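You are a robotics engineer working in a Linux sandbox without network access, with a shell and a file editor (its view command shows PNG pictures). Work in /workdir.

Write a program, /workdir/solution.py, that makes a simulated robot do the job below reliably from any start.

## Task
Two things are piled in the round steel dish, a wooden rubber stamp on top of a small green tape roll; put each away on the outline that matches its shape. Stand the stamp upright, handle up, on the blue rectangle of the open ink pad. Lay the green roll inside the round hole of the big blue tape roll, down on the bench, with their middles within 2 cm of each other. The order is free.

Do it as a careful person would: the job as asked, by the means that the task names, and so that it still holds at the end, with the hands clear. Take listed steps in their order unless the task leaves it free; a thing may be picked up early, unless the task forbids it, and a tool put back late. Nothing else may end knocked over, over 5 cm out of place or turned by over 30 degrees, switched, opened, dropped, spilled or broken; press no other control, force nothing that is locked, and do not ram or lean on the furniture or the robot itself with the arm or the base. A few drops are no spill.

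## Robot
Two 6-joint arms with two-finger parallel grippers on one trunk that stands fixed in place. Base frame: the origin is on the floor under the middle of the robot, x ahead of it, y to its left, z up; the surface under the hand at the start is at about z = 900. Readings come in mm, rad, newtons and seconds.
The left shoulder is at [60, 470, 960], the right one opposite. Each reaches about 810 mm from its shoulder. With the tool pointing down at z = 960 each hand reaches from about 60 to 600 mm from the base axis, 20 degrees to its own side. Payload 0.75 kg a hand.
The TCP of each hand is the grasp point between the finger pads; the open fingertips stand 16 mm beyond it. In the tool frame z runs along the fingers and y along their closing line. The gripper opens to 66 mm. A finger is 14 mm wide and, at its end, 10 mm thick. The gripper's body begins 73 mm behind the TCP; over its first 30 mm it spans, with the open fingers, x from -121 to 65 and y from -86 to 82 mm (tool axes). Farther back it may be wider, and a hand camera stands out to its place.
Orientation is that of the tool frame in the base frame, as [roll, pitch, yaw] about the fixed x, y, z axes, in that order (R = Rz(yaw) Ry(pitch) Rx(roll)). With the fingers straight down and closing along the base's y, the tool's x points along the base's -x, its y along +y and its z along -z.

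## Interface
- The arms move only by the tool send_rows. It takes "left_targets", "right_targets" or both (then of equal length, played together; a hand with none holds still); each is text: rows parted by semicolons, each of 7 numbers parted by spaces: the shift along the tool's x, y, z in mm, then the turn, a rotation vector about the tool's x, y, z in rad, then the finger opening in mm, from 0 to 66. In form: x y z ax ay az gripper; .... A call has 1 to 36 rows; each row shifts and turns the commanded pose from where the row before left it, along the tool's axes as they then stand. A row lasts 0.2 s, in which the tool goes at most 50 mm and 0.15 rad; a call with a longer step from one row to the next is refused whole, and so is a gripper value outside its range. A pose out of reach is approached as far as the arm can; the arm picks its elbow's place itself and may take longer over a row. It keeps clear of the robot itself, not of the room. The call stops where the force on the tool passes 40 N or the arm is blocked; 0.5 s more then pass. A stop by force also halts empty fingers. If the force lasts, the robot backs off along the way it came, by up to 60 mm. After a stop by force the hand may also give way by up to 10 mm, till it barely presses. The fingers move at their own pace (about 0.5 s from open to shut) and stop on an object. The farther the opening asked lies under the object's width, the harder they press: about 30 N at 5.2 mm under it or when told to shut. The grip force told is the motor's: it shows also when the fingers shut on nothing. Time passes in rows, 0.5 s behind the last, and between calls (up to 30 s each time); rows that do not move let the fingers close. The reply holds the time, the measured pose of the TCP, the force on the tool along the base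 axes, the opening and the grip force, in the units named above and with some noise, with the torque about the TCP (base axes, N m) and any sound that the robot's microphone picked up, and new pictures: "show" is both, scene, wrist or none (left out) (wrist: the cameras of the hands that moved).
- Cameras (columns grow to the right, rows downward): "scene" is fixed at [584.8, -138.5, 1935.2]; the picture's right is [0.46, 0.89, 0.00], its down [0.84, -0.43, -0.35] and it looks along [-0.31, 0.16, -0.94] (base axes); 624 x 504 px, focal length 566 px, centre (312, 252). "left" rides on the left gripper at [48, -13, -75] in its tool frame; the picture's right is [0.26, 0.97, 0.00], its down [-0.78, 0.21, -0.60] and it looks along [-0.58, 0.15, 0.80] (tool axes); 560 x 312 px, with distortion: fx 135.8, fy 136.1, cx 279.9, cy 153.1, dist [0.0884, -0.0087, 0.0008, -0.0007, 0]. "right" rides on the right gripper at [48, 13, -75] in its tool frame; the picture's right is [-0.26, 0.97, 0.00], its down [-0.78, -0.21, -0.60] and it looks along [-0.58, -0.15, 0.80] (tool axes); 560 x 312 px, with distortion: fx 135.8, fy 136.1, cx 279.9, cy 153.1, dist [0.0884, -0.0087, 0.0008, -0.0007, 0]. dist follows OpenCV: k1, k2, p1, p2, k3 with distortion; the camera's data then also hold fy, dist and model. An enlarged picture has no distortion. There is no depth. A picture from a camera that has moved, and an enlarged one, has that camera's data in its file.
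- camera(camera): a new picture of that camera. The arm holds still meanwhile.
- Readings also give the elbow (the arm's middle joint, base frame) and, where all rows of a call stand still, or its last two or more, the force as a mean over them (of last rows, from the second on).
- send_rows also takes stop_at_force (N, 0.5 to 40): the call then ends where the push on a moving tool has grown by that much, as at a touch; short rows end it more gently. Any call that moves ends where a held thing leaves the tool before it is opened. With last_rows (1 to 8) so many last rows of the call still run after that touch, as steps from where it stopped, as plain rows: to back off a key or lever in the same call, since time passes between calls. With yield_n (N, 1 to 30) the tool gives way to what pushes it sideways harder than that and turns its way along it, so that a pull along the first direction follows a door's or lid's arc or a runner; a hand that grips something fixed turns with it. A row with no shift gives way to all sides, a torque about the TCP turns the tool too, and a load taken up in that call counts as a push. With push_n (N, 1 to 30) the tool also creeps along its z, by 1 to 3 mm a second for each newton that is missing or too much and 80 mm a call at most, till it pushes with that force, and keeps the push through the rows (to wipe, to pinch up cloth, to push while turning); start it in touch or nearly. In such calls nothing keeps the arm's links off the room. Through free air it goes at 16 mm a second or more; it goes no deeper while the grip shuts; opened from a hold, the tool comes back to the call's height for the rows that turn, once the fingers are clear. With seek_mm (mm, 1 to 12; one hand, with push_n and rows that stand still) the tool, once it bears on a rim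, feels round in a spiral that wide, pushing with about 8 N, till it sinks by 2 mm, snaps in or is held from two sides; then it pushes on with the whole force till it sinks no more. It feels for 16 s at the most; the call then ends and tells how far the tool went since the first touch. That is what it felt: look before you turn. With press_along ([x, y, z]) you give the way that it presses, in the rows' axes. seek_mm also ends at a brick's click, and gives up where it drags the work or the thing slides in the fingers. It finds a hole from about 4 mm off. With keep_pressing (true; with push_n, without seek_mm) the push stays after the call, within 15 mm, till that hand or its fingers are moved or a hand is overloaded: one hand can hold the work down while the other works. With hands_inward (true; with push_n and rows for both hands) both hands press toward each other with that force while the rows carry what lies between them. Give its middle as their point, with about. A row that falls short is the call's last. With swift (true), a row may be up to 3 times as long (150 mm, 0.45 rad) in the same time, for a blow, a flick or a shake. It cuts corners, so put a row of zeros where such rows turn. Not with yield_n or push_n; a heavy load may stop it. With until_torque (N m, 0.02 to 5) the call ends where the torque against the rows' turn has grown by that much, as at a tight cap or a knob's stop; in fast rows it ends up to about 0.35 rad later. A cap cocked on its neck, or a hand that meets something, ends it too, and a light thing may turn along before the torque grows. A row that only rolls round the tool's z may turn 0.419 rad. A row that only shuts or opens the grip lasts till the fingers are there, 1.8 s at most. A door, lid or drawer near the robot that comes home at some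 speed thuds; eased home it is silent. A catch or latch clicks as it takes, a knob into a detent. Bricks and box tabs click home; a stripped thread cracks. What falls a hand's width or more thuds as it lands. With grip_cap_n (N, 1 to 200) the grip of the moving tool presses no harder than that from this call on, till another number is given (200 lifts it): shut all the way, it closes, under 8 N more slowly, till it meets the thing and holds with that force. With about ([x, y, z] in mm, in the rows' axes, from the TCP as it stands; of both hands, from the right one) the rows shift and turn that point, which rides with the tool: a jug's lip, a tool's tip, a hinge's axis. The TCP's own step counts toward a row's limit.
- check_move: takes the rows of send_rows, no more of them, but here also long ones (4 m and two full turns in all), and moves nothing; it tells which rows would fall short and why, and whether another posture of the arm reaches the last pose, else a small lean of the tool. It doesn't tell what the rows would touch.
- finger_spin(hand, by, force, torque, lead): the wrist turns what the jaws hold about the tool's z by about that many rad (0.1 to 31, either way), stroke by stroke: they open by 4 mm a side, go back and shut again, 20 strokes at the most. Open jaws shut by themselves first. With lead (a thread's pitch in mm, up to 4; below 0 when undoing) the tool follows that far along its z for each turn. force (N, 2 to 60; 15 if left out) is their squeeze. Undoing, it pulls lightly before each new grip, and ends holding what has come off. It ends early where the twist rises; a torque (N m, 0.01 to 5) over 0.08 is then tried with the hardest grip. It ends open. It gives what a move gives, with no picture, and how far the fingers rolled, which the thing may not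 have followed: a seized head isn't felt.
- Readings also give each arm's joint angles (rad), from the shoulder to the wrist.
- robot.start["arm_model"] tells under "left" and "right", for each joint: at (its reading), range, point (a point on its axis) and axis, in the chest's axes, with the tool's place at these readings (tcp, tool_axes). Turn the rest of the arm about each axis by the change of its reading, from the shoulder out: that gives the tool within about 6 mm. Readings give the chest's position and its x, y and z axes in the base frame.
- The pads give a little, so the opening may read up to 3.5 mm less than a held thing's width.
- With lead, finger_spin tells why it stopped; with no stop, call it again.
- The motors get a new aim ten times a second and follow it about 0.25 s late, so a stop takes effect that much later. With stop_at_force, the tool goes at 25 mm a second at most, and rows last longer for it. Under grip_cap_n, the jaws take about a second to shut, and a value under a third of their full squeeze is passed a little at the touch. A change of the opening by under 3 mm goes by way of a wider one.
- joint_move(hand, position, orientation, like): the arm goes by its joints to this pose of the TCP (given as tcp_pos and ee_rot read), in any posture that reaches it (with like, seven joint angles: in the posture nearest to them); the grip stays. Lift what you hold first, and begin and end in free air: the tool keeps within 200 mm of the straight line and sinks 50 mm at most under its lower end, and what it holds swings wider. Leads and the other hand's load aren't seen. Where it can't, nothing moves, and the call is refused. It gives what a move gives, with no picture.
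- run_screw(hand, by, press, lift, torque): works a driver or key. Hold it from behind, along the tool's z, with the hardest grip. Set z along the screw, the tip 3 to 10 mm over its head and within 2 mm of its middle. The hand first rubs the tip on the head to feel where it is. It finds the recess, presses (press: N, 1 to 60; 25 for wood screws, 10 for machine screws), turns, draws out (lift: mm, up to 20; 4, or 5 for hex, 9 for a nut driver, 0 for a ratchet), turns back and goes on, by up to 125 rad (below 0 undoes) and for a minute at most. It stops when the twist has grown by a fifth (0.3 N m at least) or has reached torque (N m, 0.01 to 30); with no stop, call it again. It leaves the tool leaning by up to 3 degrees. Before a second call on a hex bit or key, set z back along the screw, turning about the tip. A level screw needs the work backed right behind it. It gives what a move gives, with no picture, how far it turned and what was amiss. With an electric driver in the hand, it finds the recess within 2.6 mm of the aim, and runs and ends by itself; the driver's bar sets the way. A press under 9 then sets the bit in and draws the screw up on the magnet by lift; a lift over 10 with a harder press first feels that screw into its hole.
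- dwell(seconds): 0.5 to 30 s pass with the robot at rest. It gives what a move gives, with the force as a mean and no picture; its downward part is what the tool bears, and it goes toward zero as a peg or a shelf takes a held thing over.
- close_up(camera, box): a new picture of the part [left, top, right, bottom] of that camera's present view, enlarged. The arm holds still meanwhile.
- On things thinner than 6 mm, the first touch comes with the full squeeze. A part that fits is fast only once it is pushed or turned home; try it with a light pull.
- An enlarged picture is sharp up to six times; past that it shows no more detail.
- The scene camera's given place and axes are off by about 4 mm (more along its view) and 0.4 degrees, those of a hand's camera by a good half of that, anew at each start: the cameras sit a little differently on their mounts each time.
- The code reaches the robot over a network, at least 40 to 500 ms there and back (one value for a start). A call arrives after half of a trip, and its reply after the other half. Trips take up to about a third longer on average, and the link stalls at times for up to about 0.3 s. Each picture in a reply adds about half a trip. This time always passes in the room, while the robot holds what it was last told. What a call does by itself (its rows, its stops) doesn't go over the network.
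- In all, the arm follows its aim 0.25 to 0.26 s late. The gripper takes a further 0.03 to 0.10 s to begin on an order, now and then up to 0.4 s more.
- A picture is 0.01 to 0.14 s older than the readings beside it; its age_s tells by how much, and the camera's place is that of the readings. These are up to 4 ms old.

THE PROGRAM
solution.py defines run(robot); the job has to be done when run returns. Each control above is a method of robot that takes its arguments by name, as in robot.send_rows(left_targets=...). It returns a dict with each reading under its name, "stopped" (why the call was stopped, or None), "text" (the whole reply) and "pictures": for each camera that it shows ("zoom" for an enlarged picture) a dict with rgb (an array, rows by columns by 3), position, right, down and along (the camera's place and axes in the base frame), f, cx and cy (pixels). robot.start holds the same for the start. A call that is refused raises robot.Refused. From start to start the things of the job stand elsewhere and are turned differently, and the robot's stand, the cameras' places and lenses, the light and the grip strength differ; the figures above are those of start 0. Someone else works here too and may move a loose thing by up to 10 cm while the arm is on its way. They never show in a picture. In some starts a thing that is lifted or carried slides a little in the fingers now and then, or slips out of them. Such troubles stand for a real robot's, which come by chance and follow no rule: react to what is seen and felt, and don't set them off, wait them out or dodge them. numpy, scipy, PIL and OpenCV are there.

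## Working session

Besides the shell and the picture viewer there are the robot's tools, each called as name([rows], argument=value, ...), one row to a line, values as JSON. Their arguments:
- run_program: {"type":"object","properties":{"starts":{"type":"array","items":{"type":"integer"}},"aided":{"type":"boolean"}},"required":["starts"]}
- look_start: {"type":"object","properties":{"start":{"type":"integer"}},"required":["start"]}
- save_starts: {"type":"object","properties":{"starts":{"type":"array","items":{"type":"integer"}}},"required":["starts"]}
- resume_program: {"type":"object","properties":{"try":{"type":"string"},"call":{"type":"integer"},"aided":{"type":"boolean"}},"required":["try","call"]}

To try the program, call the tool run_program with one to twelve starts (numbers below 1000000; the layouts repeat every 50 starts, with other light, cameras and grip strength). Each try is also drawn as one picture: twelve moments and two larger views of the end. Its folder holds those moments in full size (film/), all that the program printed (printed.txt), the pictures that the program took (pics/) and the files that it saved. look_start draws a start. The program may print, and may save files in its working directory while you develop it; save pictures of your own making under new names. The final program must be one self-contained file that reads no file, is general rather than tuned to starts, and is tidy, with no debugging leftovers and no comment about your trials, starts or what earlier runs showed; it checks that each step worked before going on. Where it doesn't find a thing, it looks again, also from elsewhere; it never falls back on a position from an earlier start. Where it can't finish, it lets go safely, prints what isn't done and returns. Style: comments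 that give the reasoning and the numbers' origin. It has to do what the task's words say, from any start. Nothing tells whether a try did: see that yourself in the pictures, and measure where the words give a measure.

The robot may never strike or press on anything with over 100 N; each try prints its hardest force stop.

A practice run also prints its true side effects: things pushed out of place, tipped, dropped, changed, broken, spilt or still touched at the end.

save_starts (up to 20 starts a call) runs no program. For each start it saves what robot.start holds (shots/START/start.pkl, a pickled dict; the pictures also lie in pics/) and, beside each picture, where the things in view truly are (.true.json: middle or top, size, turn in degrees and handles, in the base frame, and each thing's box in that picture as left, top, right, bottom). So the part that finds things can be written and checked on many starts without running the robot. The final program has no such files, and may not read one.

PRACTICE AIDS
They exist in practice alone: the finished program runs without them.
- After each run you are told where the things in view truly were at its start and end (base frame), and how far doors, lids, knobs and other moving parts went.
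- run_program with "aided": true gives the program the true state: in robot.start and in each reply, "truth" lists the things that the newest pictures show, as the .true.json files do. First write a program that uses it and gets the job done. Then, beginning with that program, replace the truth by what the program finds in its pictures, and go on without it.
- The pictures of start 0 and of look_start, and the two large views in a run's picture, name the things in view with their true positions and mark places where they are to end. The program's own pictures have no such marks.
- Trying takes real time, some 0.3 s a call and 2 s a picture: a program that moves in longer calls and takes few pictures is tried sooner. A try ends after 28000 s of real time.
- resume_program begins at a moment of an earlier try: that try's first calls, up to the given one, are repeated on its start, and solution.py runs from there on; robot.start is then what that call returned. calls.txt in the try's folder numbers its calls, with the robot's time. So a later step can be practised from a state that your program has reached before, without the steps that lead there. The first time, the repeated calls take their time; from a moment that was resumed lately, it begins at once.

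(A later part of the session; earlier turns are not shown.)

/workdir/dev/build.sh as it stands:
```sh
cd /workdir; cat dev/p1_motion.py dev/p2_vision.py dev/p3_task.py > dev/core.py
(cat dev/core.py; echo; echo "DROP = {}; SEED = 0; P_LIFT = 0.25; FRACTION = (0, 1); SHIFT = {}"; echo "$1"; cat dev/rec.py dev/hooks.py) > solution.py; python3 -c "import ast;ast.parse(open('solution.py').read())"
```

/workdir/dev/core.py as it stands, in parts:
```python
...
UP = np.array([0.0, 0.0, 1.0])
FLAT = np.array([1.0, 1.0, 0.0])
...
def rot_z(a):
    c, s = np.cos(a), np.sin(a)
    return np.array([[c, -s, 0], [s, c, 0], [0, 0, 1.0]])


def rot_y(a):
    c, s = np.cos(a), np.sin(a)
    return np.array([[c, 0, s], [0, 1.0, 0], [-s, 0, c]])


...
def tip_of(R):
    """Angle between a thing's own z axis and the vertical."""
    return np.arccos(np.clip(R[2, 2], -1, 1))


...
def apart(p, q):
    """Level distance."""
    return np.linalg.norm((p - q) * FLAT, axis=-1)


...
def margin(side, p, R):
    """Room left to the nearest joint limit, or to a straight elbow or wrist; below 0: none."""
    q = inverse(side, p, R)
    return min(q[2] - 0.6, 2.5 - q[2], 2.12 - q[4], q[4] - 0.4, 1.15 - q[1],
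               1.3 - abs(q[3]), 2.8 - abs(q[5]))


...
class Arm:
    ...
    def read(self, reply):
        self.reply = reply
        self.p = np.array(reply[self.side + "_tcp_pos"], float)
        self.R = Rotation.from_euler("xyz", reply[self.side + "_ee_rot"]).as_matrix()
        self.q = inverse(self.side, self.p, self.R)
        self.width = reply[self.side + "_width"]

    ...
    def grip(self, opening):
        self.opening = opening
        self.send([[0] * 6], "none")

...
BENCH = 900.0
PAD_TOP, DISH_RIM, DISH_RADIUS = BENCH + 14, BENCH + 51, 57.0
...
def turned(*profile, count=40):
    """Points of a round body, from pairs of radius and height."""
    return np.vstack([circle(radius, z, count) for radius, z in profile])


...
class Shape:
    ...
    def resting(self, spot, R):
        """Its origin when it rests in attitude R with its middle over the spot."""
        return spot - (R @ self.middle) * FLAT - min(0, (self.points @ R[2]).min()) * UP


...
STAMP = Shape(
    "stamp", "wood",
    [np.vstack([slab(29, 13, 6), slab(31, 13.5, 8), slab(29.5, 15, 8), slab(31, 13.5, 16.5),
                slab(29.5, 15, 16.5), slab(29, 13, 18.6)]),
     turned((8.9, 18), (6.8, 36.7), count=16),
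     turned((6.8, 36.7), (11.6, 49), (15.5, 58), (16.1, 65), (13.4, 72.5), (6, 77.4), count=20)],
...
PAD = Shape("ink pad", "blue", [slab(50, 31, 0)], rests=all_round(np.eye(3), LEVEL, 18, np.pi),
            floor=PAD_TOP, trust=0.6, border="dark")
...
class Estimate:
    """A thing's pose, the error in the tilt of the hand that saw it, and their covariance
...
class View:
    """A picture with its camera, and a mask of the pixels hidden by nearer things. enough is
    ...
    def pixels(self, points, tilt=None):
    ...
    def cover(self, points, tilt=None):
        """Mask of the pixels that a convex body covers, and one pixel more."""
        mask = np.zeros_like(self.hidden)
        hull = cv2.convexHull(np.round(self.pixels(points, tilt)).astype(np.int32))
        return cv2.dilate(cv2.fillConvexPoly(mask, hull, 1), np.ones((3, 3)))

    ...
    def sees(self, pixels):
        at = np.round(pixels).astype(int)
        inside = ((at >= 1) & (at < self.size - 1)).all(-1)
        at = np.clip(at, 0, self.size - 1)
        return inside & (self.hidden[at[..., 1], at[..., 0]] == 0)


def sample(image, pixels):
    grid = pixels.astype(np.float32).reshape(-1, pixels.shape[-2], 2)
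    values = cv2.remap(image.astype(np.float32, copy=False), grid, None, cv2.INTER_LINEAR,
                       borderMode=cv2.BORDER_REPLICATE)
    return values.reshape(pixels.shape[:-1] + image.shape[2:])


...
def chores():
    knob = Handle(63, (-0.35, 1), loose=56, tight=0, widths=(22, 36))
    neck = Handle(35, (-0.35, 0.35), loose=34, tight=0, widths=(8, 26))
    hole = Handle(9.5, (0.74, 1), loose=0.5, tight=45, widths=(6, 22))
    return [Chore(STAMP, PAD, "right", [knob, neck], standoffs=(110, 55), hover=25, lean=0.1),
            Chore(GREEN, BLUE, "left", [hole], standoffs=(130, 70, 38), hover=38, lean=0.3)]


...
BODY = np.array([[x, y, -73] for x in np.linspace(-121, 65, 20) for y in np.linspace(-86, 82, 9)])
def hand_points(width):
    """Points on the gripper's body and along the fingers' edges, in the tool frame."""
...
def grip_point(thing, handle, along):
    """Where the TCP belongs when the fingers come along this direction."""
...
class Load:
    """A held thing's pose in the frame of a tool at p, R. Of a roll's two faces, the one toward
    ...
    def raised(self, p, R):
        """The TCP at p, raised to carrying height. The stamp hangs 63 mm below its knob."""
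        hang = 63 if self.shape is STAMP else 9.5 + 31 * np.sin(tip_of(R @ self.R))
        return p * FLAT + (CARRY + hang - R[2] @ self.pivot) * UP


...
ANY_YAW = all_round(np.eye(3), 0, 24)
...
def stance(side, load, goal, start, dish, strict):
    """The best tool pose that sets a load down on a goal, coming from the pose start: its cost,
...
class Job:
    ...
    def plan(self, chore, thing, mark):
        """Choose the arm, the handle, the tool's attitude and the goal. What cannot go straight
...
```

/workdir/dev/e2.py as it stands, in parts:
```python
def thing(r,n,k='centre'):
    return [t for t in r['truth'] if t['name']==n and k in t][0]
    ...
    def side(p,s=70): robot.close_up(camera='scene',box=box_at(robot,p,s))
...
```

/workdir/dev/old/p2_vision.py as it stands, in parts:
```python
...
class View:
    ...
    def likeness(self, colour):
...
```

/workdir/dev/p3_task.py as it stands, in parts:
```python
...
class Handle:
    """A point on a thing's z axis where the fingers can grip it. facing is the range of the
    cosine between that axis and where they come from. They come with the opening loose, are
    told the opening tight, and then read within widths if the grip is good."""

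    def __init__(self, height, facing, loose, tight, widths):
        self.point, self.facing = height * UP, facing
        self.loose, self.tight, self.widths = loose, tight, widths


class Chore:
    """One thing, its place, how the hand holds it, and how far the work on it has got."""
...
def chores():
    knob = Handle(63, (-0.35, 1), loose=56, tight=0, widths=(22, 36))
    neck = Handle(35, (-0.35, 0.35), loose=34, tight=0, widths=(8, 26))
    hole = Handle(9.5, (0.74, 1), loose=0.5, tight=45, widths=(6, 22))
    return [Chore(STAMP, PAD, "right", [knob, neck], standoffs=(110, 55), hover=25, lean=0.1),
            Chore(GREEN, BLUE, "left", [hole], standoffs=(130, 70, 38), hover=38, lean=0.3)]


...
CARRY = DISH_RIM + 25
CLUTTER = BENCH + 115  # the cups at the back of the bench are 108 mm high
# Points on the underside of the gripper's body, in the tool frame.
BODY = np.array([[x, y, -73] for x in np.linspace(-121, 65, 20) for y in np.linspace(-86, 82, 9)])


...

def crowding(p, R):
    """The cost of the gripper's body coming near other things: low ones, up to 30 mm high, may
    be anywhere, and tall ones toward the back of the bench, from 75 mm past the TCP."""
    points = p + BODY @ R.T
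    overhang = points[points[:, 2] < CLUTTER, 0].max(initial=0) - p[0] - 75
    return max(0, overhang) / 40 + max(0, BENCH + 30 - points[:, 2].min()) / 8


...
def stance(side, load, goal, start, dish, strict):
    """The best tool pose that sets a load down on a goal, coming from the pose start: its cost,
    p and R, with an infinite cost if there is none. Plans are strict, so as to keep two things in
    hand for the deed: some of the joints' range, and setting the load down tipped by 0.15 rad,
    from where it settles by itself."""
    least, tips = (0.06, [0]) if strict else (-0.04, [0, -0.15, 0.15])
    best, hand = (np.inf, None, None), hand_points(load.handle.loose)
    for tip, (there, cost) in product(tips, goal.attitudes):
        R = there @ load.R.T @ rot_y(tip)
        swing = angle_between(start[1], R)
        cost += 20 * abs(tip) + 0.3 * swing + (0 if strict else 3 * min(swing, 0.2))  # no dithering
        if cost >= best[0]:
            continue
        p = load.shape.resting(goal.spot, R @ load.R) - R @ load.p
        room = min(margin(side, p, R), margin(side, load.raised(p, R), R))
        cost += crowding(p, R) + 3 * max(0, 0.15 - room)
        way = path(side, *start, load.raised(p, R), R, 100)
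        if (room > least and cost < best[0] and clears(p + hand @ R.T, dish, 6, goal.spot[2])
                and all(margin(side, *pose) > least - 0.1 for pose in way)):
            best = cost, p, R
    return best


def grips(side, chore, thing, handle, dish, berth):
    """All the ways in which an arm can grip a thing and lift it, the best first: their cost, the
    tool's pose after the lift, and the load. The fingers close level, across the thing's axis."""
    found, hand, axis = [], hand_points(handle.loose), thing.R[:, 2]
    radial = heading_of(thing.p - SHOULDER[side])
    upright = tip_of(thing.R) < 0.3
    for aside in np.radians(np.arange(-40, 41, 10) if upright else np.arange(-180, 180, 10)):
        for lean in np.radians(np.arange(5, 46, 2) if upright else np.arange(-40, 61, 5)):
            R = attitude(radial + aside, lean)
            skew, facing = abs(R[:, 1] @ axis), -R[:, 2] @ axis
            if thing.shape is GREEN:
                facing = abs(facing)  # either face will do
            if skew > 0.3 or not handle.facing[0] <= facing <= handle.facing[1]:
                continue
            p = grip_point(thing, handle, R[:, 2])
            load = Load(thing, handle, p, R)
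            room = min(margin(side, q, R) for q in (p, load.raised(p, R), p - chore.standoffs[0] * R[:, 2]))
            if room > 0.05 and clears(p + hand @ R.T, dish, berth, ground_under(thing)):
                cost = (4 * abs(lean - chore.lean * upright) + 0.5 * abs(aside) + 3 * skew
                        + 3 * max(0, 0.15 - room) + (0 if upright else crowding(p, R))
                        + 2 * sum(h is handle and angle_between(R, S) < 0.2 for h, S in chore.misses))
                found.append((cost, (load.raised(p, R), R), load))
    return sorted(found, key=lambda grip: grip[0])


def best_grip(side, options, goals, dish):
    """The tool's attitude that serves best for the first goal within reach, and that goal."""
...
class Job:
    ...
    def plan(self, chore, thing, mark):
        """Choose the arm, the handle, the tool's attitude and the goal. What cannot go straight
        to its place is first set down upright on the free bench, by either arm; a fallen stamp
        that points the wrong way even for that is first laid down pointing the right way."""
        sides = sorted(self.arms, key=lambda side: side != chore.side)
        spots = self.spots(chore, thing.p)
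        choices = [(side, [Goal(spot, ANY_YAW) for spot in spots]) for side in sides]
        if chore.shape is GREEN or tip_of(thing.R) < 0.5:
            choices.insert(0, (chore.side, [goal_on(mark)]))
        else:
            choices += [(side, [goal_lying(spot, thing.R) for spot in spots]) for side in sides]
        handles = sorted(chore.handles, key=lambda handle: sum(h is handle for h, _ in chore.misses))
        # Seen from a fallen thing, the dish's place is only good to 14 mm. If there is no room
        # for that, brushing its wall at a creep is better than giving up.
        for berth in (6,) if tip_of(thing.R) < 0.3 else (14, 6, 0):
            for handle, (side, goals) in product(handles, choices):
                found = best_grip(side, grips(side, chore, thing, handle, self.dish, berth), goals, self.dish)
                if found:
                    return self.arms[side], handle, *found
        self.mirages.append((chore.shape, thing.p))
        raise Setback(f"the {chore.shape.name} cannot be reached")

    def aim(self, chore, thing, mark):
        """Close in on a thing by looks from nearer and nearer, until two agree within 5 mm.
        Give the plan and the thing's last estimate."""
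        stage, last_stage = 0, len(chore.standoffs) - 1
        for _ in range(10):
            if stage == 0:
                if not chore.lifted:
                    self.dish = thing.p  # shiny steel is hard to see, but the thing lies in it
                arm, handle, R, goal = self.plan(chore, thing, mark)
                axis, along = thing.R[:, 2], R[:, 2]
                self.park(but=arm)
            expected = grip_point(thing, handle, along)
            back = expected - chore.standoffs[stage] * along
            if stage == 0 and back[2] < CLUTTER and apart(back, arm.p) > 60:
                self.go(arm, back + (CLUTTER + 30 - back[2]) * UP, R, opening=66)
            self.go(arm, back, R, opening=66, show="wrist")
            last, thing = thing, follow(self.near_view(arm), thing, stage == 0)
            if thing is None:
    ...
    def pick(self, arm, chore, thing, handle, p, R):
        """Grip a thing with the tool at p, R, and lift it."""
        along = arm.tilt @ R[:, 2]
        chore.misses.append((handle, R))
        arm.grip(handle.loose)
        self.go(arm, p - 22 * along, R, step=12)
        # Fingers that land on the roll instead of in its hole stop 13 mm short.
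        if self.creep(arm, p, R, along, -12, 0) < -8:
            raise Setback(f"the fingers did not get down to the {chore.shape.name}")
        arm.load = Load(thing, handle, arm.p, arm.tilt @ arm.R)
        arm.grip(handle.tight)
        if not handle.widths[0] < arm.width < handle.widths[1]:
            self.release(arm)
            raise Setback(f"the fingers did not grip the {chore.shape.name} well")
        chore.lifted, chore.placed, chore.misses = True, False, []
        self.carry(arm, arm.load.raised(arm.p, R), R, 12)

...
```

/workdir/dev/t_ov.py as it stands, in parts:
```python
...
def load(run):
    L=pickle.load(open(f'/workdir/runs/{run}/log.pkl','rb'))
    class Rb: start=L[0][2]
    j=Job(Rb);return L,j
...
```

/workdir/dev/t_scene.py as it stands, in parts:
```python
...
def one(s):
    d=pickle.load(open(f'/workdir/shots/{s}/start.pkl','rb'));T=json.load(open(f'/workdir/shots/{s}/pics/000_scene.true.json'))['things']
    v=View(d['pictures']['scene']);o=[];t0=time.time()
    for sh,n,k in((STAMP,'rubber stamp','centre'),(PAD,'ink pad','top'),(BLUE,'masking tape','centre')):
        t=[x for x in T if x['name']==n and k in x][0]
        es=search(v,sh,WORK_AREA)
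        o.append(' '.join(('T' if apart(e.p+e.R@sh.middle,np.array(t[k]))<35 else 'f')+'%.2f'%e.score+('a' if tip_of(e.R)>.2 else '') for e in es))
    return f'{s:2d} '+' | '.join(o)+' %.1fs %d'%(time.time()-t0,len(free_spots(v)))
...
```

```bash
cd /workdir; cat > dev/t_tall.py <<'E'
exec(open('/workdir/dev/t_scene.py').read().split("def one(s)")[0])
def reach(mask): return 5*ndimage.distance_transform_edt(mask)
def tall(view, dish, lows):
    x, y = np.meshgrid(np.arange(100, 800, 5.0), np.arange(-700, 700, 5.0), indexing="ij")
    grid = np.stack([x, y, np.full_like(x, BENCH+100)], -1)
    at = view.pixels(grid)
    grey = np.log(view.rgb.mean(2) + 8)
    bare = (ndimage.gaussian_gradient_magnitude(grey, 1.0) < 0.03) & (view.likeness["pale"] > 0.8)
    low = (view.likeness["blue"] > 0.5) | (view.likeness["dark"] > 0.5)
    low = ndimage.binary_fill_holes(low)
    low |= view.cover(dish*FLAT+turned((DISH_RADIUS,BENCH),(DISH_RADIUS,DISH_RIM)))>0
    for p,r in lows: low |= view.cover(p*FLAT+turned((r,BENCH),(r,BENCH+30)))>0
    free = sample(bare | ndimage.binary_dilation(low, iterations=5), at) > 0.9
    free |= ~view.sees(at)
    solid = reach(reach(free) < 45) > 45
    solid = reach(reach(solid) < 28) < 28
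    return grid, solid
import glob
ims=[]
for run in sys.argv[1:]:
    L=pickle.load(open(f'/workdir/runs/{run}/log.pkl','rb'))
    o=[o for n,k,o in L if n=='camera' and k['camera']=='scene'][1 if run[:3] in('017','016','015') else 0]
    if run[:3] in ('017','016','015'): o=[o for n,k,o in L if n=='camera' and k['camera']=='scene'][4]
    v=View(o['pictures']['scene']);T=L[0][2]['truth']
    dish=np.array([t for t in T if t['name']=='rubber stamp'][0]['centre'],float)
    st=[(np.array(t['centre'],float),35) for t in o['truth'] if t['name']=='rubber stamp']
    g,s=tall(v,dish,st)
    x, y = np.meshgrid(np.arange(200, 750, 2.5), np.arange(-520, 520, 2.5), indexing="ij")
    G=np.stack([x, y, np.full_like(x, BENCH+100)], -1)
    im=sample(v.rgb,v.pixels(G));m=s[np.int32((x-100)/5+.5),np.int32((y+700)/5+.5)]
    im[m]=0.6*im[m]+[100,0,0]
    ims.append(np.uint8(im))
rows=[np.hstack(ims[i:i+3]) for i in range(0,len(ims),3)]
cv2.imwrite('/workdir/dev/m.png',np.vstack(rows)[...,::-1])
E
python3 dev/t_tall.py 017_start32 017_start35 017_start38 017_start39 016_start33 016_start34 016_start37 015_start29 015_start30 015_start31 018_start51 018_start64 018_start70 013_start18 013_start19
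```

```text
(no output)
```

View /workdir/dev/m.png

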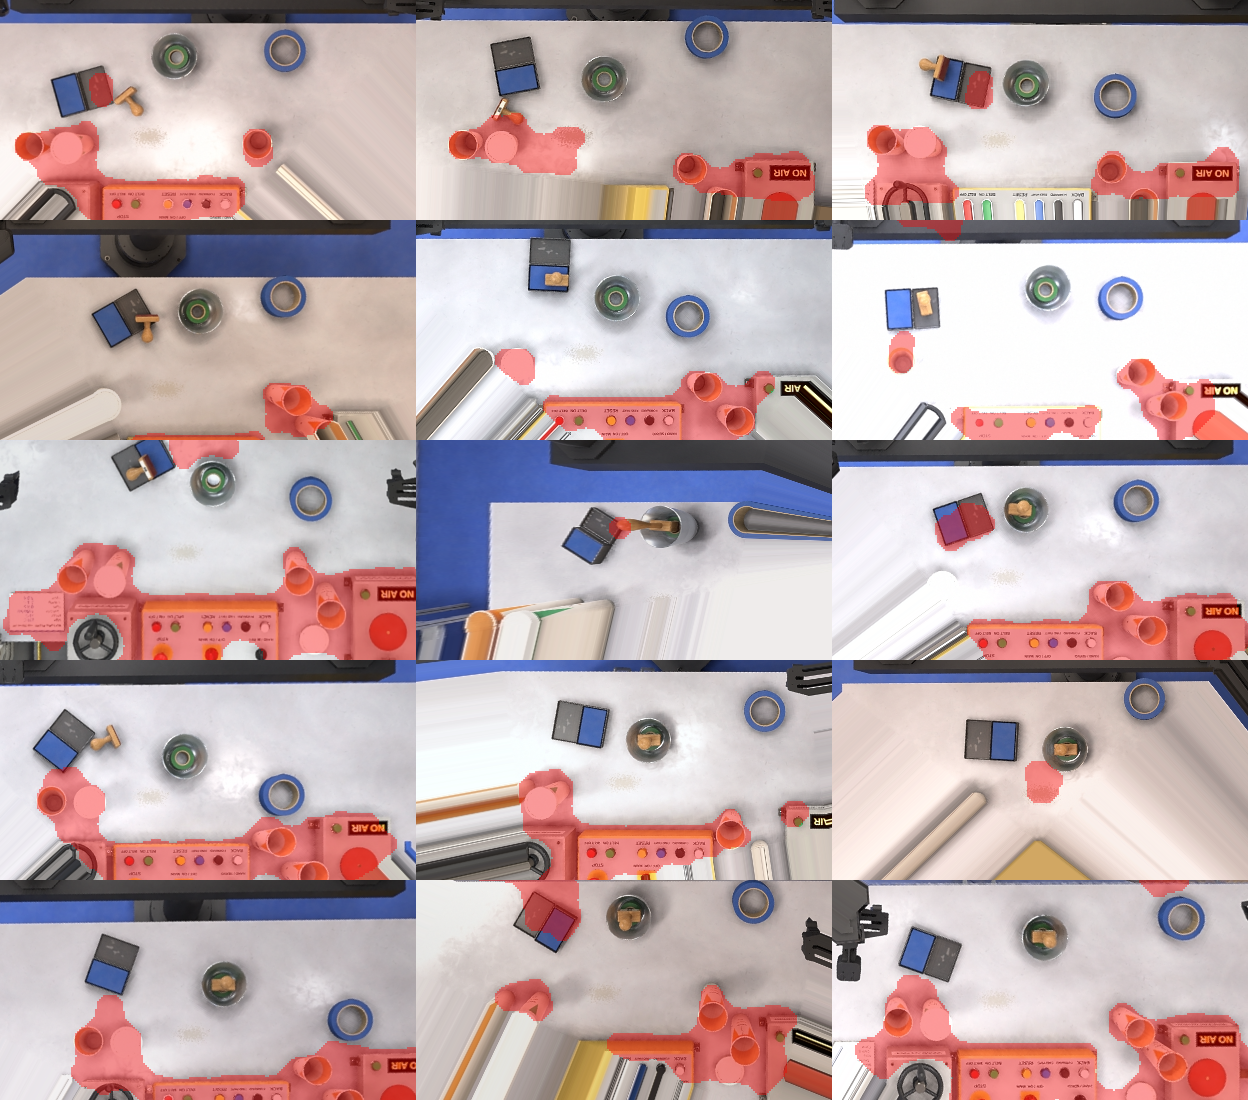

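```bash
cd /workdir; cat > dev/t_fall.py <<'E'
exec(open('/workdir/dev/t_scene.py').read().split("def one(s)")[0])
import collections
CROSS=np.array([[x,y,z] for x in np.arange(-121,66,6.) for y in np.arange(-82,83,6.) for z in (-73,-100) if abs(x)<38 or abs(y)<30])
def hit(pts,cups):
    return max([0]+[np.minimum(30+12*(pts[:,2]-900)/108-apart(pts,c),1008-pts[:,2]).max() for c in cups])
def one(s):
    d=pickle.load(open(f'/workdir/shots/{s}/start.pkl','rb'));T=json.load(open(f'/workdir/shots/{s}/pics/000_scene.true.json'))['things']
    class Rb: start=d
    j=Job(Rb);g=lambda n,k:[x for x in T if x['name']==n and k in x]
    c=np.array(g('rubber stamp','centre')[0]['centre'],float)*FLAT;j.dish=c
    b=g('white front bench','centre')[0]['centre']
    cups=[np.array([b[0]-30,b[1]-440,0.]),np.array([b[0]-35,b[1]-535,0.])]+[np.array(x['centre'],float) for x in g('plastic cup','centre') if x['centre'][1]>0]
    pad=g('ink pad','top')[0];m=Estimate(PAD,np.array(pad['top'],float),rot_z(np.radians(pad['yaw'])),None)
    rng=np.random.default_rng(s);out=[]
    while len(out)<6:
        f=min(1,rng.uniform(0.2,1.4));spot=(c+f*(m.p-c))*FLAT+[*rng.normal(0,55,2),900]
        if apart(spot,c)<100 or min(apart(spot,k) for k in cups)<70 or spot[0]<b[0]-350: continue
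        if (np.abs((spot-m.p)@m.R)[:2]<(75,55)).all(): spot[2]=914
        R=rot_z(rng.uniform(-np.pi,np.pi))@rot_y(np.pi/2)@rot_z(np.pi/2)
        th=Estimate(STAMP,STAMP.resting(spot,R),R,None);ch=chores()[0]
        try: arm,h,R,goal=j.plan(ch,th,m)
        except Setback: out.append(('none',0,s,np.int32(spot)));continue
        p=grip_point(th,h,R[:,2]);L=Load(th,h,p,R)
        P=np.vstack([CROSS,hand_points(h.loose)[len(BODY):]])
        a=max(hit(p-k*R[:,2]+P@R.T,cups) for k in (0,25,55))
        _,q,S=stance(arm.side,L,goal,(L.raised(p,R),R),c,False)
        e=hit(q+P@S.T,cups)
        out.append((arm.side[0]+str(int(h.point[2]))+('U' if goal.attitudes is ANY_YAW else 'L')+(' grip' if a>0 else '')+(' set' if e>0 else ''),max(a,e),s,np.int32(spot)))
    return out
if __name__=='__main__':
    from multiprocessing import Pool
    R=sum(Pool(2).map(one,range(40),1),[])
    print(collections.Counter(r[0] for r in R))
    print([(r[0],int(r[1]),r[2],r[3][:2].tolist()) for r in R if r[1]>0 or r[0]=='none'])
E
export OMP_NUM_THREADS=1; time python3 dev/t_fall.py
```

```text
Counter({'r63U': 177, 'r63L': 23, 'r63U grip': 21, 'none': 5, 'r35L': 4, 'r63L grip': 4, 'l63U': 2, 'r63U set': 2, 'r35L set': 1, 'l35L': 1})
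[('r63U grip', 28, 0, [397, -286]), ('r63U grip', 24, 4, [445, -211]), ('r63U grip', 2, 5, [376, -213]), ('r63U grip', 16, 6, [436, -290]), ('r63U grip', 14, 9, [513, -315]), ('r63L grip', 16, 9, [538, -180]), ('r35L set', 14, 13, [396, -64]), ('none', 0, 14, [496, -37]), ('r63U set', 2, 16, [279, -163]), ('r63U set', 5, 16, [321, -311]), ('r63L grip', 18, 18, [503, -211]), ('r63U grip', 35, 19, [408, -196]), ('none', 0, 20, [510, -39]), ('r63U grip', 5, 20, [482, -264]), ('r63L grip', 13, 21, [538, -218]), ('r63U grip', 12, 21, [452, -206]), ('r63U grip', 31, 23, [453, -219]), ('none', 0, 23, [498, -61]), ('r63U grip', 20, 24, [391, -215]), ('r63U grip', 0, 25, [450, -273]), ('r63L grip', 12, 26, [520, -190]), ('none', 0, 26, [474, -19]), ('r63U grip', 22, 30, [405, -246]), ('r63U grip', 36, 31, [427, -360]), ('r63U grip', 34, 31, [416, -388]), ('r63U grip', 3, 32, [406, -216]), ('r63U grip', 6, 32, [368, -428]), ('r63U grip', 28, 32, [435, -394]), ('r63U grip', 25, 32, [402, -366]), ('r63U grip', 29, 34, [455, -408]), ('r63U grip', 31, 35, [469, -281]), ('r63U grip', 31, 38, [462, -325]), ('none', 0, 39, [564, -141])]
real	0m54.093s
user	1m44.980s
sys	0m1.072s
```

```bash
cd /workdir; mkdir -p dev/old/v3; cp dev/p*.py dev/old/v3/; python3 - <<'E'
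s=open('dev/p3_task.py').read()
def rep(a,b):
    global s
    assert s.count(a)==1,a
    s=s.replace(a,b)
rep('''CLUTTER = BENCH + 115  # the cups at the back of the bench are 108 mm high
# Points on the underside of the gripper's body, in the tool frame.
BODY = np.array([[x, y, -73] for x in np.linspace(-121, 65, 20) for y in np.linspace(-86, 82, 9)])
''','''# Cups, 108 mm high, stand at the back of the bench, often outside the scene camera's picture.
CLUTTER, BACK = BENCH + 115, 490.0
# The underside of the gripper's body, in the tool frame: a rail across a narrow motor and camera.
BODY = np.array([[x, y, -73] for x in np.linspace(-121, 65, 20) for y in (-86, -58, -30, 0, 30, 56, 82)
                 if abs(x) < 40 or abs(y) <= 30])
''')
rep('''def crowding(p, R):
    """The cost of the gripper's body coming near other things: low ones, up to 30 mm high, may
    be anywhere, and tall ones toward the back of the bench, from 75 mm past the TCP."""
    points = p + BODY @ R.T
    overhang = points[points[:, 2] < CLUTTER, 0].max(initial=0) - p[0] - 75
    return max(0, overhang) / 40 + max(0, BENCH + 30 - points[:, 2].min()) / 8
''','''def overhang(p, R):
    """How much farther than the fingers the gripper's body reaches in among the cups."""
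    points = p + BODY @ R.T
    return max(0, points[points[:, 2] < CLUTTER, 0].max(initial=0) - max(BACK, p[0]))


def crowding(p, R):
    """The cost of the gripper's body coming near cups, or near low things, 30 mm high."""
    return overhang(p, R) / 40 + max(0, BENCH + 30 - p[2] - (BODY @ R[2]).min()) / 8
''')
rep('''def grips(side, chore, thing, handle, dish, berth):''','''def grips(side, chore, thing, handle, dish, berth, daring):''')
rep('''            p = grip_point(thing, handle, R[:, 2])
            load = Load(thing, handle, p, R)
''','''            p = grip_point(thing, handle, R[:, 2])
            if overhang(p, R) > daring:
                continue
            load = Load(thing, handle, p, R)
''')
rep('''        for berth in (6,) if tip_of(thing.R) < 0.3 else (14, 6, 0):
            for handle, (side, goals) in product(handles, choices):
                found = best_grip(side, grips(side, chore, thing, handle, self.dish, berth), goals, self.dish)
''','''        risks = [(6, np.inf)] if tip_of(thing.R) < 0.3 else [(14, 0), (6, 25), (6, 50), (0, 90)]
        for risk in risks:
            for handle, (side, goals) in product(handles, choices):
                found = best_grip(side, grips(side, chore, thing, handle, self.dish, *risk), goals, self.dish)
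''')
open('dev/p3_task.py','w').write(s)
E
sh dev/build.sh ""; export OMP_NUM_THREADS=1; time python3 dev/t_fall.py
```

```text
Counter({'r63U': 160, 'r63L': 46, 'r35L': 17, 'none': 5, 'r63L grip': 4, 'r35L set': 3, 'r63U grip': 2, 'l63U': 2, 'l35L': 1})
[('r63U grip', 14, 9, [513, -315]), ('r63L grip', 16, 9, [538, -180]), ('r35L set', 20, 14, [462, -119]), ('none', 0, 14, [496, -37]), ('r63L grip', 18, 18, [503, -211]), ('none', 0, 20, [510, -39]), ('r63U grip', 5, 20, [482, -264]), ('r63L grip', 13, 21, [538, -218]), ('none', 0, 23, [498, -61]), ('r63L grip', 12, 26, [520, -190]), ('none', 0, 26, [474, -19]), ('r35L set', 5, 35, [469, -281]), ('r35L set', 11, 38, [462, -325]), ('none', 0, 39, [564, -141])]
real	0m57.220s
user	1m50.939s
sys	0m0.876s
```

```bash
cd /workdir; python3 - <<'E'
s=open('dev/p3_task.py').read()
def rep(a,b):
    global s
    assert s.count(a)==1,a
    s=s.replace(a,b)
rep('''    """A point on a thing's z axis where the fingers can grip it. facing is the range of the
    cosine between that axis and where they come from. They come with the opening loose, are
    told the opening tight, and then read within widths if the grip is good."""

    def __init__(self, height, facing, loose, tight, widths):
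        self.point, self.facing = height * UP, facing
        self.loose, self.tight, self.widths = loose, tight, widths
''','''    """A point of a thing where the fingers can grip it. They close across its z axis, or along
    that if the point lies aside. facing is the range of the cosine between the way to the point
    and where they come from. They come with the opening loose, are told the opening tight, and
    then read within widths if the grip is good."""

    def __init__(self, aside, height, facing, loose, tight, widths):
        self.point, self.facing = np.array([aside, 0.0, height]), facing
        self.outward = np.array([np.sign(aside), 0, 0]) if aside else UP
        self.closing = np.pi / 2 if aside else 0
        self.loose, self.tight, self.widths = loose, tight, widths
''')
rep('''    knob = Handle(63, (-0.35, 1), loose=56, tight=0, widths=(22, 36))
    neck = Handle(35, (-0.35, 0.35), loose=34, tight=0, widths=(8, 26))
    hole = Handle(9.5, (0.74, 1), loose=0.5, tight=45, widths=(6, 22))
    return [Chore(STAMP, PAD, "right", [knob, neck], standoffs=(110, 55), hover=25, lean=0.1),''',
'''    knob = Handle(0, 63, (-0.35, 1), loose=56, tight=0, widths=(22, 36))
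    neck = Handle(0, 35, (-0.35, 0.35), loose=34, tight=0, widths=(8, 26))
    ends = [Handle(x, 9.5, (-0.5, 0.6), loose=38, tight=0, widths=(11, 23)) for x in (22, -22)]
    hole = Handle(0, 9.5, (0.74, 1), loose=0.5, tight=45, widths=(6, 22))
    return [Chore(STAMP, PAD, "right", [knob, neck, *ends], standoffs=(110, 55), hover=25, lean=0.1),''')
rep('''            skew, facing = abs(R[:, 1] @ axis), -R[:, 2] @ axis
''','''            skew = abs(np.arcsin(min(1, abs(R[:, 1] @ axis))) - handle.closing)
            facing = -R[:, 2] @ thing.R @ handle.outward
''')
open('dev/p3_task.py','w').write(s)
E
sh dev/build.sh ""; export OMP_NUM_THREADS=1; time python3 dev/t_fall.py
```

```text
Counter({'r63U': 149, 'r63L': 41, 'r9L': 32, 'r35L': 12, 'r35L set': 2, 'l63U': 1, 'r9L set': 1, 'l35L': 1, 'l9L': 1})
[('r9L set', 8, 14, [462, -119]), ('r35L set', 5, 35, [469, -281]), ('r35L set', 11, 38, [462, -325])]
real	1m4.522s
user	2m4.790s
sys	0m0.867s
```

```bash
cd /workdir; python3 - <<'E'
s=open('dev/p3_task.py').read()
def rep(a,b):
    global s
    assert s.count(a)==1,a
    s=s.replace(a,b)
rep('''        room = min(margin(side, p, R), margin(side, load.raised(p, R), R))
        cost += crowding''','''        if strict and not goal.mark and overhang(p, R) > 0:
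            continue  # another spot will do
        room = min(margin(side, p, R), margin(side, load.raised(p, R), R))
        cost += crowding''')
# a grip whose approach fails counts as missed too
rep('''        chore.misses.append((handle, R))
        arm.grip(handle.loose)
''','''        arm.grip(handle.loose)
''')
open('dev/p3_task.py','w').write(s)
E
grep -n "misses" dev/p3_task.py
```

```text
26:        self.misses = []            # handles and attitudes of the grips tried since it was last lifted
191:                        + 2 * sum(h is handle and angle_between(R, S) < 0.2 for h, S in chore.misses))
446:        handles = sorted(chore.handles, key=lambda handle: sum(h is handle for h, _ in chore.misses))
504:        chore.lifted, chore.placed, chore.misses = True, False, []
```

```bash
cd /workdir; python3 - <<'E'
s=open('dev/p3_task.py').read()
def rep(a,b):
    global s
    assert s.count(a)==1,a
    s=s.replace(a,b)
rep('''        stage, last_stage = 0, len(chore.standoffs) - 1
        for _ in range(10):
            if stage == 0:
                if not chore.lifted:
                    self.dish = thing.p  # shiny steel is hard to see, but the thing lies in it
                arm, handle, R, goal = self.plan(chore, thing, mark)
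''','''        stage, last_stage, earlier = 0, len(chore.standoffs) - 1, chore.misses
        for _ in range(10):
            if stage == 0:
                if not chore.lifted:
                    self.dish = thing.p  # shiny steel is hard to see, but the thing lies in it
                chore.misses = earlier
                arm, handle, R, goal = self.plan(chore, thing, mark)
                chore.misses = earlier + [(handle, R)]  # a miss, until the thing is lifted
''')
open('dev/p3_task.py','w').write(s)
h=open('dev/hooks.py').read()
if 'FORCE_ENDS' not in h:
    h+='''
_chores = chores
def chores():
    c = _chores()
    if globals().get('FORCE_ENDS'):
        _pick = Job.pick; hs = c[0].handles; c[0].handles = hs[2:] + hs[:2]
        def pick(self, arm, chore, thing, handle, *a):
            _pick(self, arm, chore, thing, handle, *a)
            if handle.closing: c[0].handles = hs
        Job.pick = pick
    return c
'''
    open('dev/hooks.py','w').write(h)
E
sed -i 's/^    class Rb: start=d$/    class Rb: start=d/' dev/t_plan2.py; sh dev/build.sh "DROP={'stamp':1}; SEED=2; P_LIFT=0; FRACTION=(.4,1); FORCE_ENDS=1"; export OMP_NUM_THREADS=1; python3 dev/t_fall.py; time python3 dev/t_plan2.py
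```

```text
Counter({'r63U': 149, 'r63L': 40, 'r9L': 35, 'r35L': 13, 'l63U': 1, 'l35L': 1, 'l9L': 1})
[]
 0 r  9/  64> 9/  82 | l 17/ -64>17/ -64    1 r 31/  56>31/ 136 | l 17/ -50>17/ -50
 2 r 17/  54>17/ 118 | l 17/ -54>17/ -54    3 r 15/  51>15/ 124 | l 21/ -55>21/ -55
 4 r  7/  55> 7/  -9 | l 17/ -60>17/ -60    5 r  7/  54> 7/ 137 | l 19/ -60>19/ -60
 6 r 21/  52>21/  47 | l 17/ -52>17/ -52    7 r  5/  60> 5/  32 | l 17/ -65>17/ -65
 8 r  5/  57> 5/ 101 | l 17/ -63>17/ -63    9 r 11/  50>11/  31 | l 25/ -56>25/ -56
10 r 15/  66>15/  79 | l 17/ -61>17/ -61   11 r 21/  62>21/ 135 | l 17/ -56>17/ -56
12 r 19/  46>19/ 128 | l 31/ -52>31/  -7   13 r 19/  59>19/ 135 | l 19/ -56>19/ -56
14 r 31/  56>31/ 142 | l 17/ -50>17/ -50   15 r 31/  56>31/ 129 | l 23/ -50>23/ -50
16 r  7/  55> 7/  46 | l 17/ -60>17/ -60   17 r 19/  46>19/ -24 | l 31/ -52>31/ -52
18 r  9/  62> 9/ 121 | l 17/ -62>17/ -62   19 r 19/  59>19/ 129 | l 17/ -55>17/ -55
20 r 37/  52>37/  32 | l 23/ -46>23/ -46   21 r 13/  50>13/   8 | l 25/ -56>25/ -56
22 r 11/  61>11/ 146 | l 17/ -61>17/ -61   23 r 31/  55>31/  94 | l 23/ -49>23/ -49
24 r 19/  59>19/  93 | l 17/ -55>17/ -55   25 r 25/  55>25/  44 | l 23/ -52>23/  -7
26 r 15/  57>15/ 121 | l 17/ -57>17/ -57   27 r 31/  56>31/  42 | l 23/ -50>23/ -50
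28 r 21/  60>21/ 142 | l 17/ -55>17/ -55   29 r 19/  53>19/  21 | l 17/ -53>17/ -53
30 r  9/  55> 9/ -16 | l 17/ -59>17/ -59   31 r 15/  48>15/   9 | l 29/ -44>29/ -44
32 r  5/  54> 5/ -20 | l 25/ -65>25/ -65   33 r 17/  55>17/  52 | l 19/ -55>19/ -55
34 r 19/  59>19/ -28 | l 17/ -56>17/ -56   35 r  9/  52> 9/  63 | l 21/ -58>21/ -58
36 r 15/  57>15/ -21 | l 17/ -57>17/ -57   37 r 11/  60>11/  -2 | l 17/ -60>17/ -60
38 r 11/  51>11/ 130 | l 23/ -57>23/ -57   39 r 23/  52>23/  -7 | l 17/ -52>17/ -52
real	0m9.563s
user	0m17.332s
sys	0m0.753s
```

run_program(starts=[35,32,31,39,14], aided=true)

```text
start 35: the program ran to its end; ended at 336 s after 205 calls; force stops 1, the hardest at 40 N; side effects: none; picture: runs/019_start35/film.png
truly, at the start (base frame, mm): rubber stamp middle [388.0, -50.0, 965.0], turned -90.0 degrees; ink pad top [390.0, -282.0, 914.0], turned 101.0 degrees; insulating tape middle [388.0, -50.0, 916.0], turned -90.0 degrees; white front bench middle [590.0, 135.0, 885.0], turned -90.0 degrees; masking tape middle [274.0, 222.0, 912.0], turned -90.0 degrees; steel sample dish middle [388.0, -50.0, 925.0], turned -90.0 degrees; ink pad middle [354.0, -289.0, 908.0], turned 101.0 degrees; cup lid middle [560.0, -305.0, 1004.0], turned -85.0 degrees; plastic cup middle [560.0, -305.0, 953.0], turned -85.0 degrees; plastic cup middle [555.0, -400.0, 953.0], turned -65.0 degrees; plastic cup middle [613.0, 170.0, 953.0], turned -105.0 degrees; green belt on key middle [712.0, -150.0, 952.0], slid to -0.0 (shut 0.0, open 3.0); red belt off key middle [712.0, -200.0, 952.0], slid to -0.0 (shut 0.0, open 3.0)
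truly, at the end (base frame, mm): rubber stamp middle [389.0, -281.0, 953.0], turned 101.0 degrees; insulating tape middle [275.0, 219.0, 909.0], turned -83.0 degrees; white front bench middle [590.0, 135.0, 885.0], turned -90.0 degrees; ink pad middle [355.0, -289.0, 908.0], turned 101.0 degrees; masking tape middle [274.0, 222.0, 912.0], turned -90.0 degrees; plastic cup middle [555.0, -400.0, 953.0], turned -65.0 degrees; cup lid middle [567.0, -304.0, 1004.0], turned -86.0 degrees; plastic cup middle [567.0, -304.0, 953.0], turned -86.0 degrees; green test key middle [630.0, 350.0, 947.0], slid to -0.0 (shut 0.0, open 3.0)
truly, parts that move: green belt on key slides from 0 (shut) to 3 (open) mm: -0 at the start, -0 to -0 on the way, -0 at the end; red belt off key slides from 0 (shut) to 3 (open) mm: -0 at the start, -0 to -0 on the way, -0 at the end; green test key slides from 0 (shut) to 3 (open) mm: -0 at the start, -0 to -0 on the way, -0 at the end; yellow reset key slides from 0 (shut) to 3 (open) mm: -0 at the start, -0 to -0 on the way, -0 at the end; blue find part key slides from 0 (shut) to 3 (open) mm: -0 at the start, -0 to -0 on the way, -0 at the end; black forward key slides from 0 (shut) to 3 (open) mm: -0 at the start, -0 to -0 on the way, -0 at the end; white back key slides from 0 (shut) to 3 (open) mm: -0 at the start, -0 to -0 on the way, -0 at the end; feed handwheel turns from 0 (shut) to 360 (open) degrees: -0 at the start, -0 to -0 on the way, -0 at the end
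Setback: what was held is no longer in the fingers.
Setback: the stamp is not where it was seen.
Setback: the fingers did not get down to the stamp.
Done: the stamp stands on the ink pad and the green roll lies in the blue roll.

start 32: the program ran to its end; ended at 126 s after 97 calls; force stops 0; side effects: none; picture: runs/019_start32/film.png
truly, at the start (base frame, mm): rubber stamp middle [325.0, -100.0, 965.0], turned -90.0 degrees; ink pad top [427.0, -394.0, 914.0], turned 16.0 degrees; insulating tape middle [325.0, -100.0, 916.0], turned -90.0 degrees; white front bench middle [590.0, 85.0, 885.0], turned -90.0 degrees; steel sample dish middle [325.0, -100.0, 925.0], turned -90.0 degrees; ink pad middle [417.0, -359.0, 908.0], turned 16.0 degrees; cup lid middle [560.0, -355.0, 1004.0], turned -85.0 degrees; masking tape middle [307.0, 191.0, 912.0], turned -90.0 degrees; kitchen scale tare button middle [544.0, 625.0, 919.0], slid to -0.0 (shut 0.0, open 2.0); plastic cup middle [560.0, -355.0, 953.0], turned -85.0 degrees; plastic cup middle [555.0, -450.0, 953.0], turned -65.0 degrees; top drawer middle [385.0, 587.0, 766.0], slid to 0.0 (shut 0.0, open 360.0); tester ram middle [730.0, 360.0, 1164.0], slid to 0.0 (shut 0.0, open 58.0)
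truly, at the end (base frame, mm): rubber stamp middle [430.0, -392.0, 953.0], turned -164.0 degrees; ink pad top [427.0, -394.0, 914.0], turned 16.0 degrees; insulating tape middle [310.0, 188.0, 909.0], turned -89.0 degrees; white front bench middle [590.0, 85.0, 885.0], turned -90.0 degrees; ink pad middle [417.0, -359.0, 908.0], turned 16.0 degrees; masking tape middle [307.0, 191.0, 912.0], turned -90.0 degrees; cup lid middle [560.0, -355.0, 1004.0], turned -85.0 degrees; plastic cup middle [555.0, -450.0, 953.0], turned -65.0 degrees; plastic cup middle [560.0, -355.0, 953.0], turned -85.0 degrees; steel sample dish middle [325.0, -100.0, 925.0], turned -90.0 degrees
truly, parts that move: kitchen scale tare button slides from 0 (shut) to 2 (open) mm: -0 at the start, -0 to -0 on the way, -0 at the end; top drawer slides from 0 (shut) to 360 (open) mm: 0 at the start, 0 to 0 on the way, 0 at the end; tester ram slides from 0 (shut) to 58 (open) mm: 0 at the start, 0 to 0 on the way, 0 at the end; yellow reset key slides from 0 (shut) to 3 (open) mm: -0 at the start, -0 to -0 on the way, -0 at the end; blue find part key slides from 0 (shut) to 3 (open) mm: -0 at the start, -0 to -0 on the way, -0 at the end; black forward key slides from 0 (shut) to 3 (open) mm: -0 at the start, -0 to -0 on the way, -0 at the end; green belt on key slides from 0 (shut) to 3 (open) mm: -0 at the start, -0 to -0 on the way, -0 at the end; white back key slides from 0 (shut) to 3 (open) mm: -0 at the start, -0 to -0 on the way, -0 at the end
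Setback: what was held is no longer in the fingers.
Done: the stamp stands on the ink pad and the green roll lies in the blue roll.

start 31: the program ran to its end; ended at 278 s after 189 calls; force stops 0; side effects: sample dish was pushed out of place; picture: runs/019_start31/film.png
truly, at the start (base frame, mm): rubber stamp middle [437.0, -50.0, 965.0], turned -90.0 degrees; ink pad top [413.0, -394.0, 914.0], turned 51.0 degrees; insulating tape middle [437.0, -50.0, 916.0], turned -90.0 degrees; white front bench middle [590.0, 135.0, 885.0], turned -90.0 degrees; steel sample dish middle [437.0, -50.0, 925.0], turned -90.0 degrees; masking tape middle [539.0, 222.0, 912.0], turned -90.0 degrees; cup lid middle [560.0, -305.0, 1004.0], turned -85.0 degrees; ink pad middle [385.0, -371.0, 908.0], turned 51.0 degrees; plastic cup middle [560.0, -305.0, 953.0], turned -85.0 degrees; plastic cup middle [662.0, 170.0, 953.0], turned -105.0 degrees
truly, at the end (base frame, mm): rubber stamp middle [417.0, -391.0, 953.0], turned 51.0 degrees; ink pad top [414.0, -394.0, 914.0], turned 51.0 degrees; insulating tape middle [541.0, 219.0, 909.0], turned 19.0 degrees; white front bench middle [590.0, 135.0, 885.0], turned -90.0 degrees; ink pad middle [385.0, -371.0, 908.0], turned 51.0 degrees; plastic cup middle [555.0, -400.0, 953.0], turned -65.0 degrees; cup lid middle [560.0, -305.0, 1004.0], turned -85.0 degrees; plastic cup middle [560.0, -305.0, 953.0], turned -85.0 degrees; kitchen scale tare button middle [544.0, 675.0, 919.0], slid to -0.0 (shut 0.0, open 2.0); masking tape middle [539.0, 222.0, 912.0], turned -90.0 degrees; green test key middle [630.0, 350.0, 947.0], slid to -0.0 (shut 0.0, open 3.0)
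truly, parts that move: kitchen scale tare button slides from 0 (shut) to 2 (open) mm: -0 at the start, -0 to -0 on the way, -0 at the end; green test key slides from 0 (shut) to 3 (open) mm: -0 at the start, -0 to -0 on the way, -0 at the end; top drawer slides from 0 (shut) to 360 (open) mm: 0 at the start, 0 to 0 on the way, 0 at the end; yellow reset key slides from 0 (shut) to 3 (open) mm: -0 at the start, -0 to -0 on the way, -0 at the end; blue find part key slides from 0 (shut) to 3 (open) mm: -0 at the start, -0 to -0 on the way, -0 at the end; green belt on key slides from 0 (shut) to 3 (open) mm: -0 at the start, -0 to -0 on the way, -0 at the end; black forward key slides from 0 (shut) to 3 (open) mm: -0 at the start, -0 to -0 on the way, -0 at the end; red belt off key slides from 0 (shut) to 3 (open) mm: -0 at the start, -0 to -0 on the way, -0 at the end
Setback: what was held is no longer in the fingers.
Done: the stamp stands on the ink pad and the green roll lies in the blue roll.

start 39: the program ran to its end; ended at 548 s after 257 calls; force stops 0; side effects: stamp tipped; picture: runs/019_start39/film.png
truly, at the start (base frame, mm): rubber stamp middle [426.0, 0.0, 965.0], turned -90.0 degrees; ink pad top [460.0, -232.0, 914.0], turned 31.0 degrees; insulating tape middle [426.0, 0.0, 916.0], turned -90.0 degrees; white front bench middle [690.0, 185.0, 885.0], turned -90.0 degrees; masking tape middle [385.0, 238.0, 912.0], turned -90.0 degrees; steel sample dish middle [426.0, 0.0, 925.0], turned -90.0 degrees; ink pad middle [441.0, -201.0, 908.0], turned 31.0 degrees; cup lid middle [660.0, -255.0, 1004.0], turned -85.0 degrees; plastic cup middle [651.0, 220.0, 953.0], turned -105.0 degrees
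truly, at the end (base frame, mm): rubber stamp middle [397.0, -327.0, 916.0], turned -70.0 degrees; ink pad top [468.0, -221.0, 914.0], turned 30.0 degrees; insulating tape middle [387.0, 241.0, 909.0], turned -75.0 degrees; white front bench middle [690.0, 185.0, 885.0], turned -90.0 degrees; masking tape middle [385.0, 238.0, 912.0], turned -90.0 degrees; ink pad middle [450.0, -189.0, 908.0], turned 30.0 degrees
truly, parts that move: yellow reset key slides from 0 (shut) to 3 (open) mm: -0 at the start, -0 to -0 on the way, -0 at the end; blue find part key slides from 0 (shut) to 3 (open) mm: -0 at the start, -0 to -0 on the way, -0 at the end; green belt on key slides from 0 (shut) to 3 (open) mm: -0 at the start, -0 to -0 on the way, -0 at the end; black forward key slides from 0 (shut) to 3 (open) mm: -0 at the start, -0 to -0 on the way, -0 at the end; red belt off key slides from 0 (shut) to 3 (open) mm: -0 at the start, -0 to -0 on the way, -0 at the end; white back key slides from 0 (shut) to 3 (open) mm: -0 at the start, -0 to -0 on the way, -0 at the end; feed handwheel turns from 0 (shut) to 360 (open) degrees: -0 at the start, -0 to -0 on the way, -0 at the end; right cabinet door turns from 0 (shut) to 110 (open) degrees: 0 at the start, 0 to 0 on the way, 0 at the end
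Setback: what was held is no longer in the fingers.
Setback: the fingers did not get down to the stamp.
Setback: the stamp is not where it was seen.
Setback: the fingers did not get down to the stamp.
Setback: the stamp is not where it was seen.
Setback: the stamp cannot be reached.
Not done: the stamp is not at its place, the ink pad.

start 14: the program ran to its end; ended at 1110 s after 483 calls; force stops 0; side effects: stamp tipped; picture: runs/019_start14/film.png
truly, at the start (base frame, mm): rubber stamp middle [417.0, 50.0, 965.0], turned -90.0 degrees; ink pad top [393.0, -127.0, 914.0], turned 176.0 degrees; insulating tape middle [417.0, 50.0, 916.0], turned -90.0 degrees; white front bench middle [590.0, 235.0, 885.0], turned -90.0 degrees; masking tape middle [281.0, 261.0, 912.0], turned -90.0 degrees; ink pad middle [391.0, -163.0, 908.0], turned 176.0 degrees; steel sample dish middle [417.0, 50.0, 925.0], turned -90.0 degrees; cup lid middle [560.0, -205.0, 1004.0], turned -85.0 degrees; plastic cup middle [560.0, -205.0, 953.0], turned -85.0 degrees; plastic cup middle [555.0, -300.0, 953.0], turned -65.0 degrees; plastic cup middle [642.0, 270.0, 953.0], turned -105.0 degrees
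truly, at the end (base frame, mm): rubber stamp middle [451.0, -154.0, 923.0], turned 84.0 degrees; ink pad top [392.0, -129.0, 914.0], turned 178.0 degrees; insulating tape middle [277.0, 261.0, 909.0], turned -105.0 degrees; white front bench middle [590.0, 235.0, 885.0], turned -90.0 degrees; masking tape middle [281.0, 261.0, 912.0], turned -90.0 degrees; plastic cup middle [555.0, -300.0, 953.0], turned -65.0 degrees; ink pad middle [391.0, -165.0, 908.0], turned 178.0 degrees; cup lid middle [560.0, -205.0, 1004.0], turned -85.0 degrees; green test key middle [630.0, 450.0, 947.0], slid to -0.0 (shut 0.0, open 3.0); plastic cup middle [560.0, -205.0, 953.0], turned -85.0 degrees
truly, parts that move: green test key slides from 0 (shut) to 3 (open) mm: -0 at the start, -0 to -0 on the way, -0 at the end; yellow reset key slides from 0 (shut) to 3 (open) mm: -0 at the start, -0 to -0 on the way, -0 at the end; green belt on key slides from 0 (shut) to 3 (open) mm: -0 at the start, -0 to -0 on the way, -0 at the end; blue find part key slides from 0 (shut) to 3 (open) mm: -0 at the start, -0 to -0 on the way, -0 at the end; red belt off key slides from 0 (shut) to 3 (open) mm: -0 at the start, -0 to -0 on the way, -0 at the end; black forward key slides from 0 (shut) to 3 (open) mm: -0 at the start, -0 to -0 on the way, -0 at the end; white back key slides from 0 (shut) to 3 (open) mm: -0 at the start, -0 to -0 on the way, -0 at the end; feed handwheel turns from 0 (shut) to 360 (open) degrees: -0 at the start, -0 to -0 on the way, -0 at the end
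Setback: what was held is no longer in the fingers.
Setback: the right arm fell short: stopped in row 11 (right hand): the held thing left the tool; the commanded pose is now the measured one.
Setback: the stamp cannot be reached.
Setback: the stamp is nowhere to be seen.
Setback: the stamp cannot be reached.
Setback: the stamp is nowhere to be seen.
Setback: the stamp is nowhere to be seen.
Setback: the stamp is nowhere to be seen.
Not done: the stamp is not at its place, the ink pad.
```

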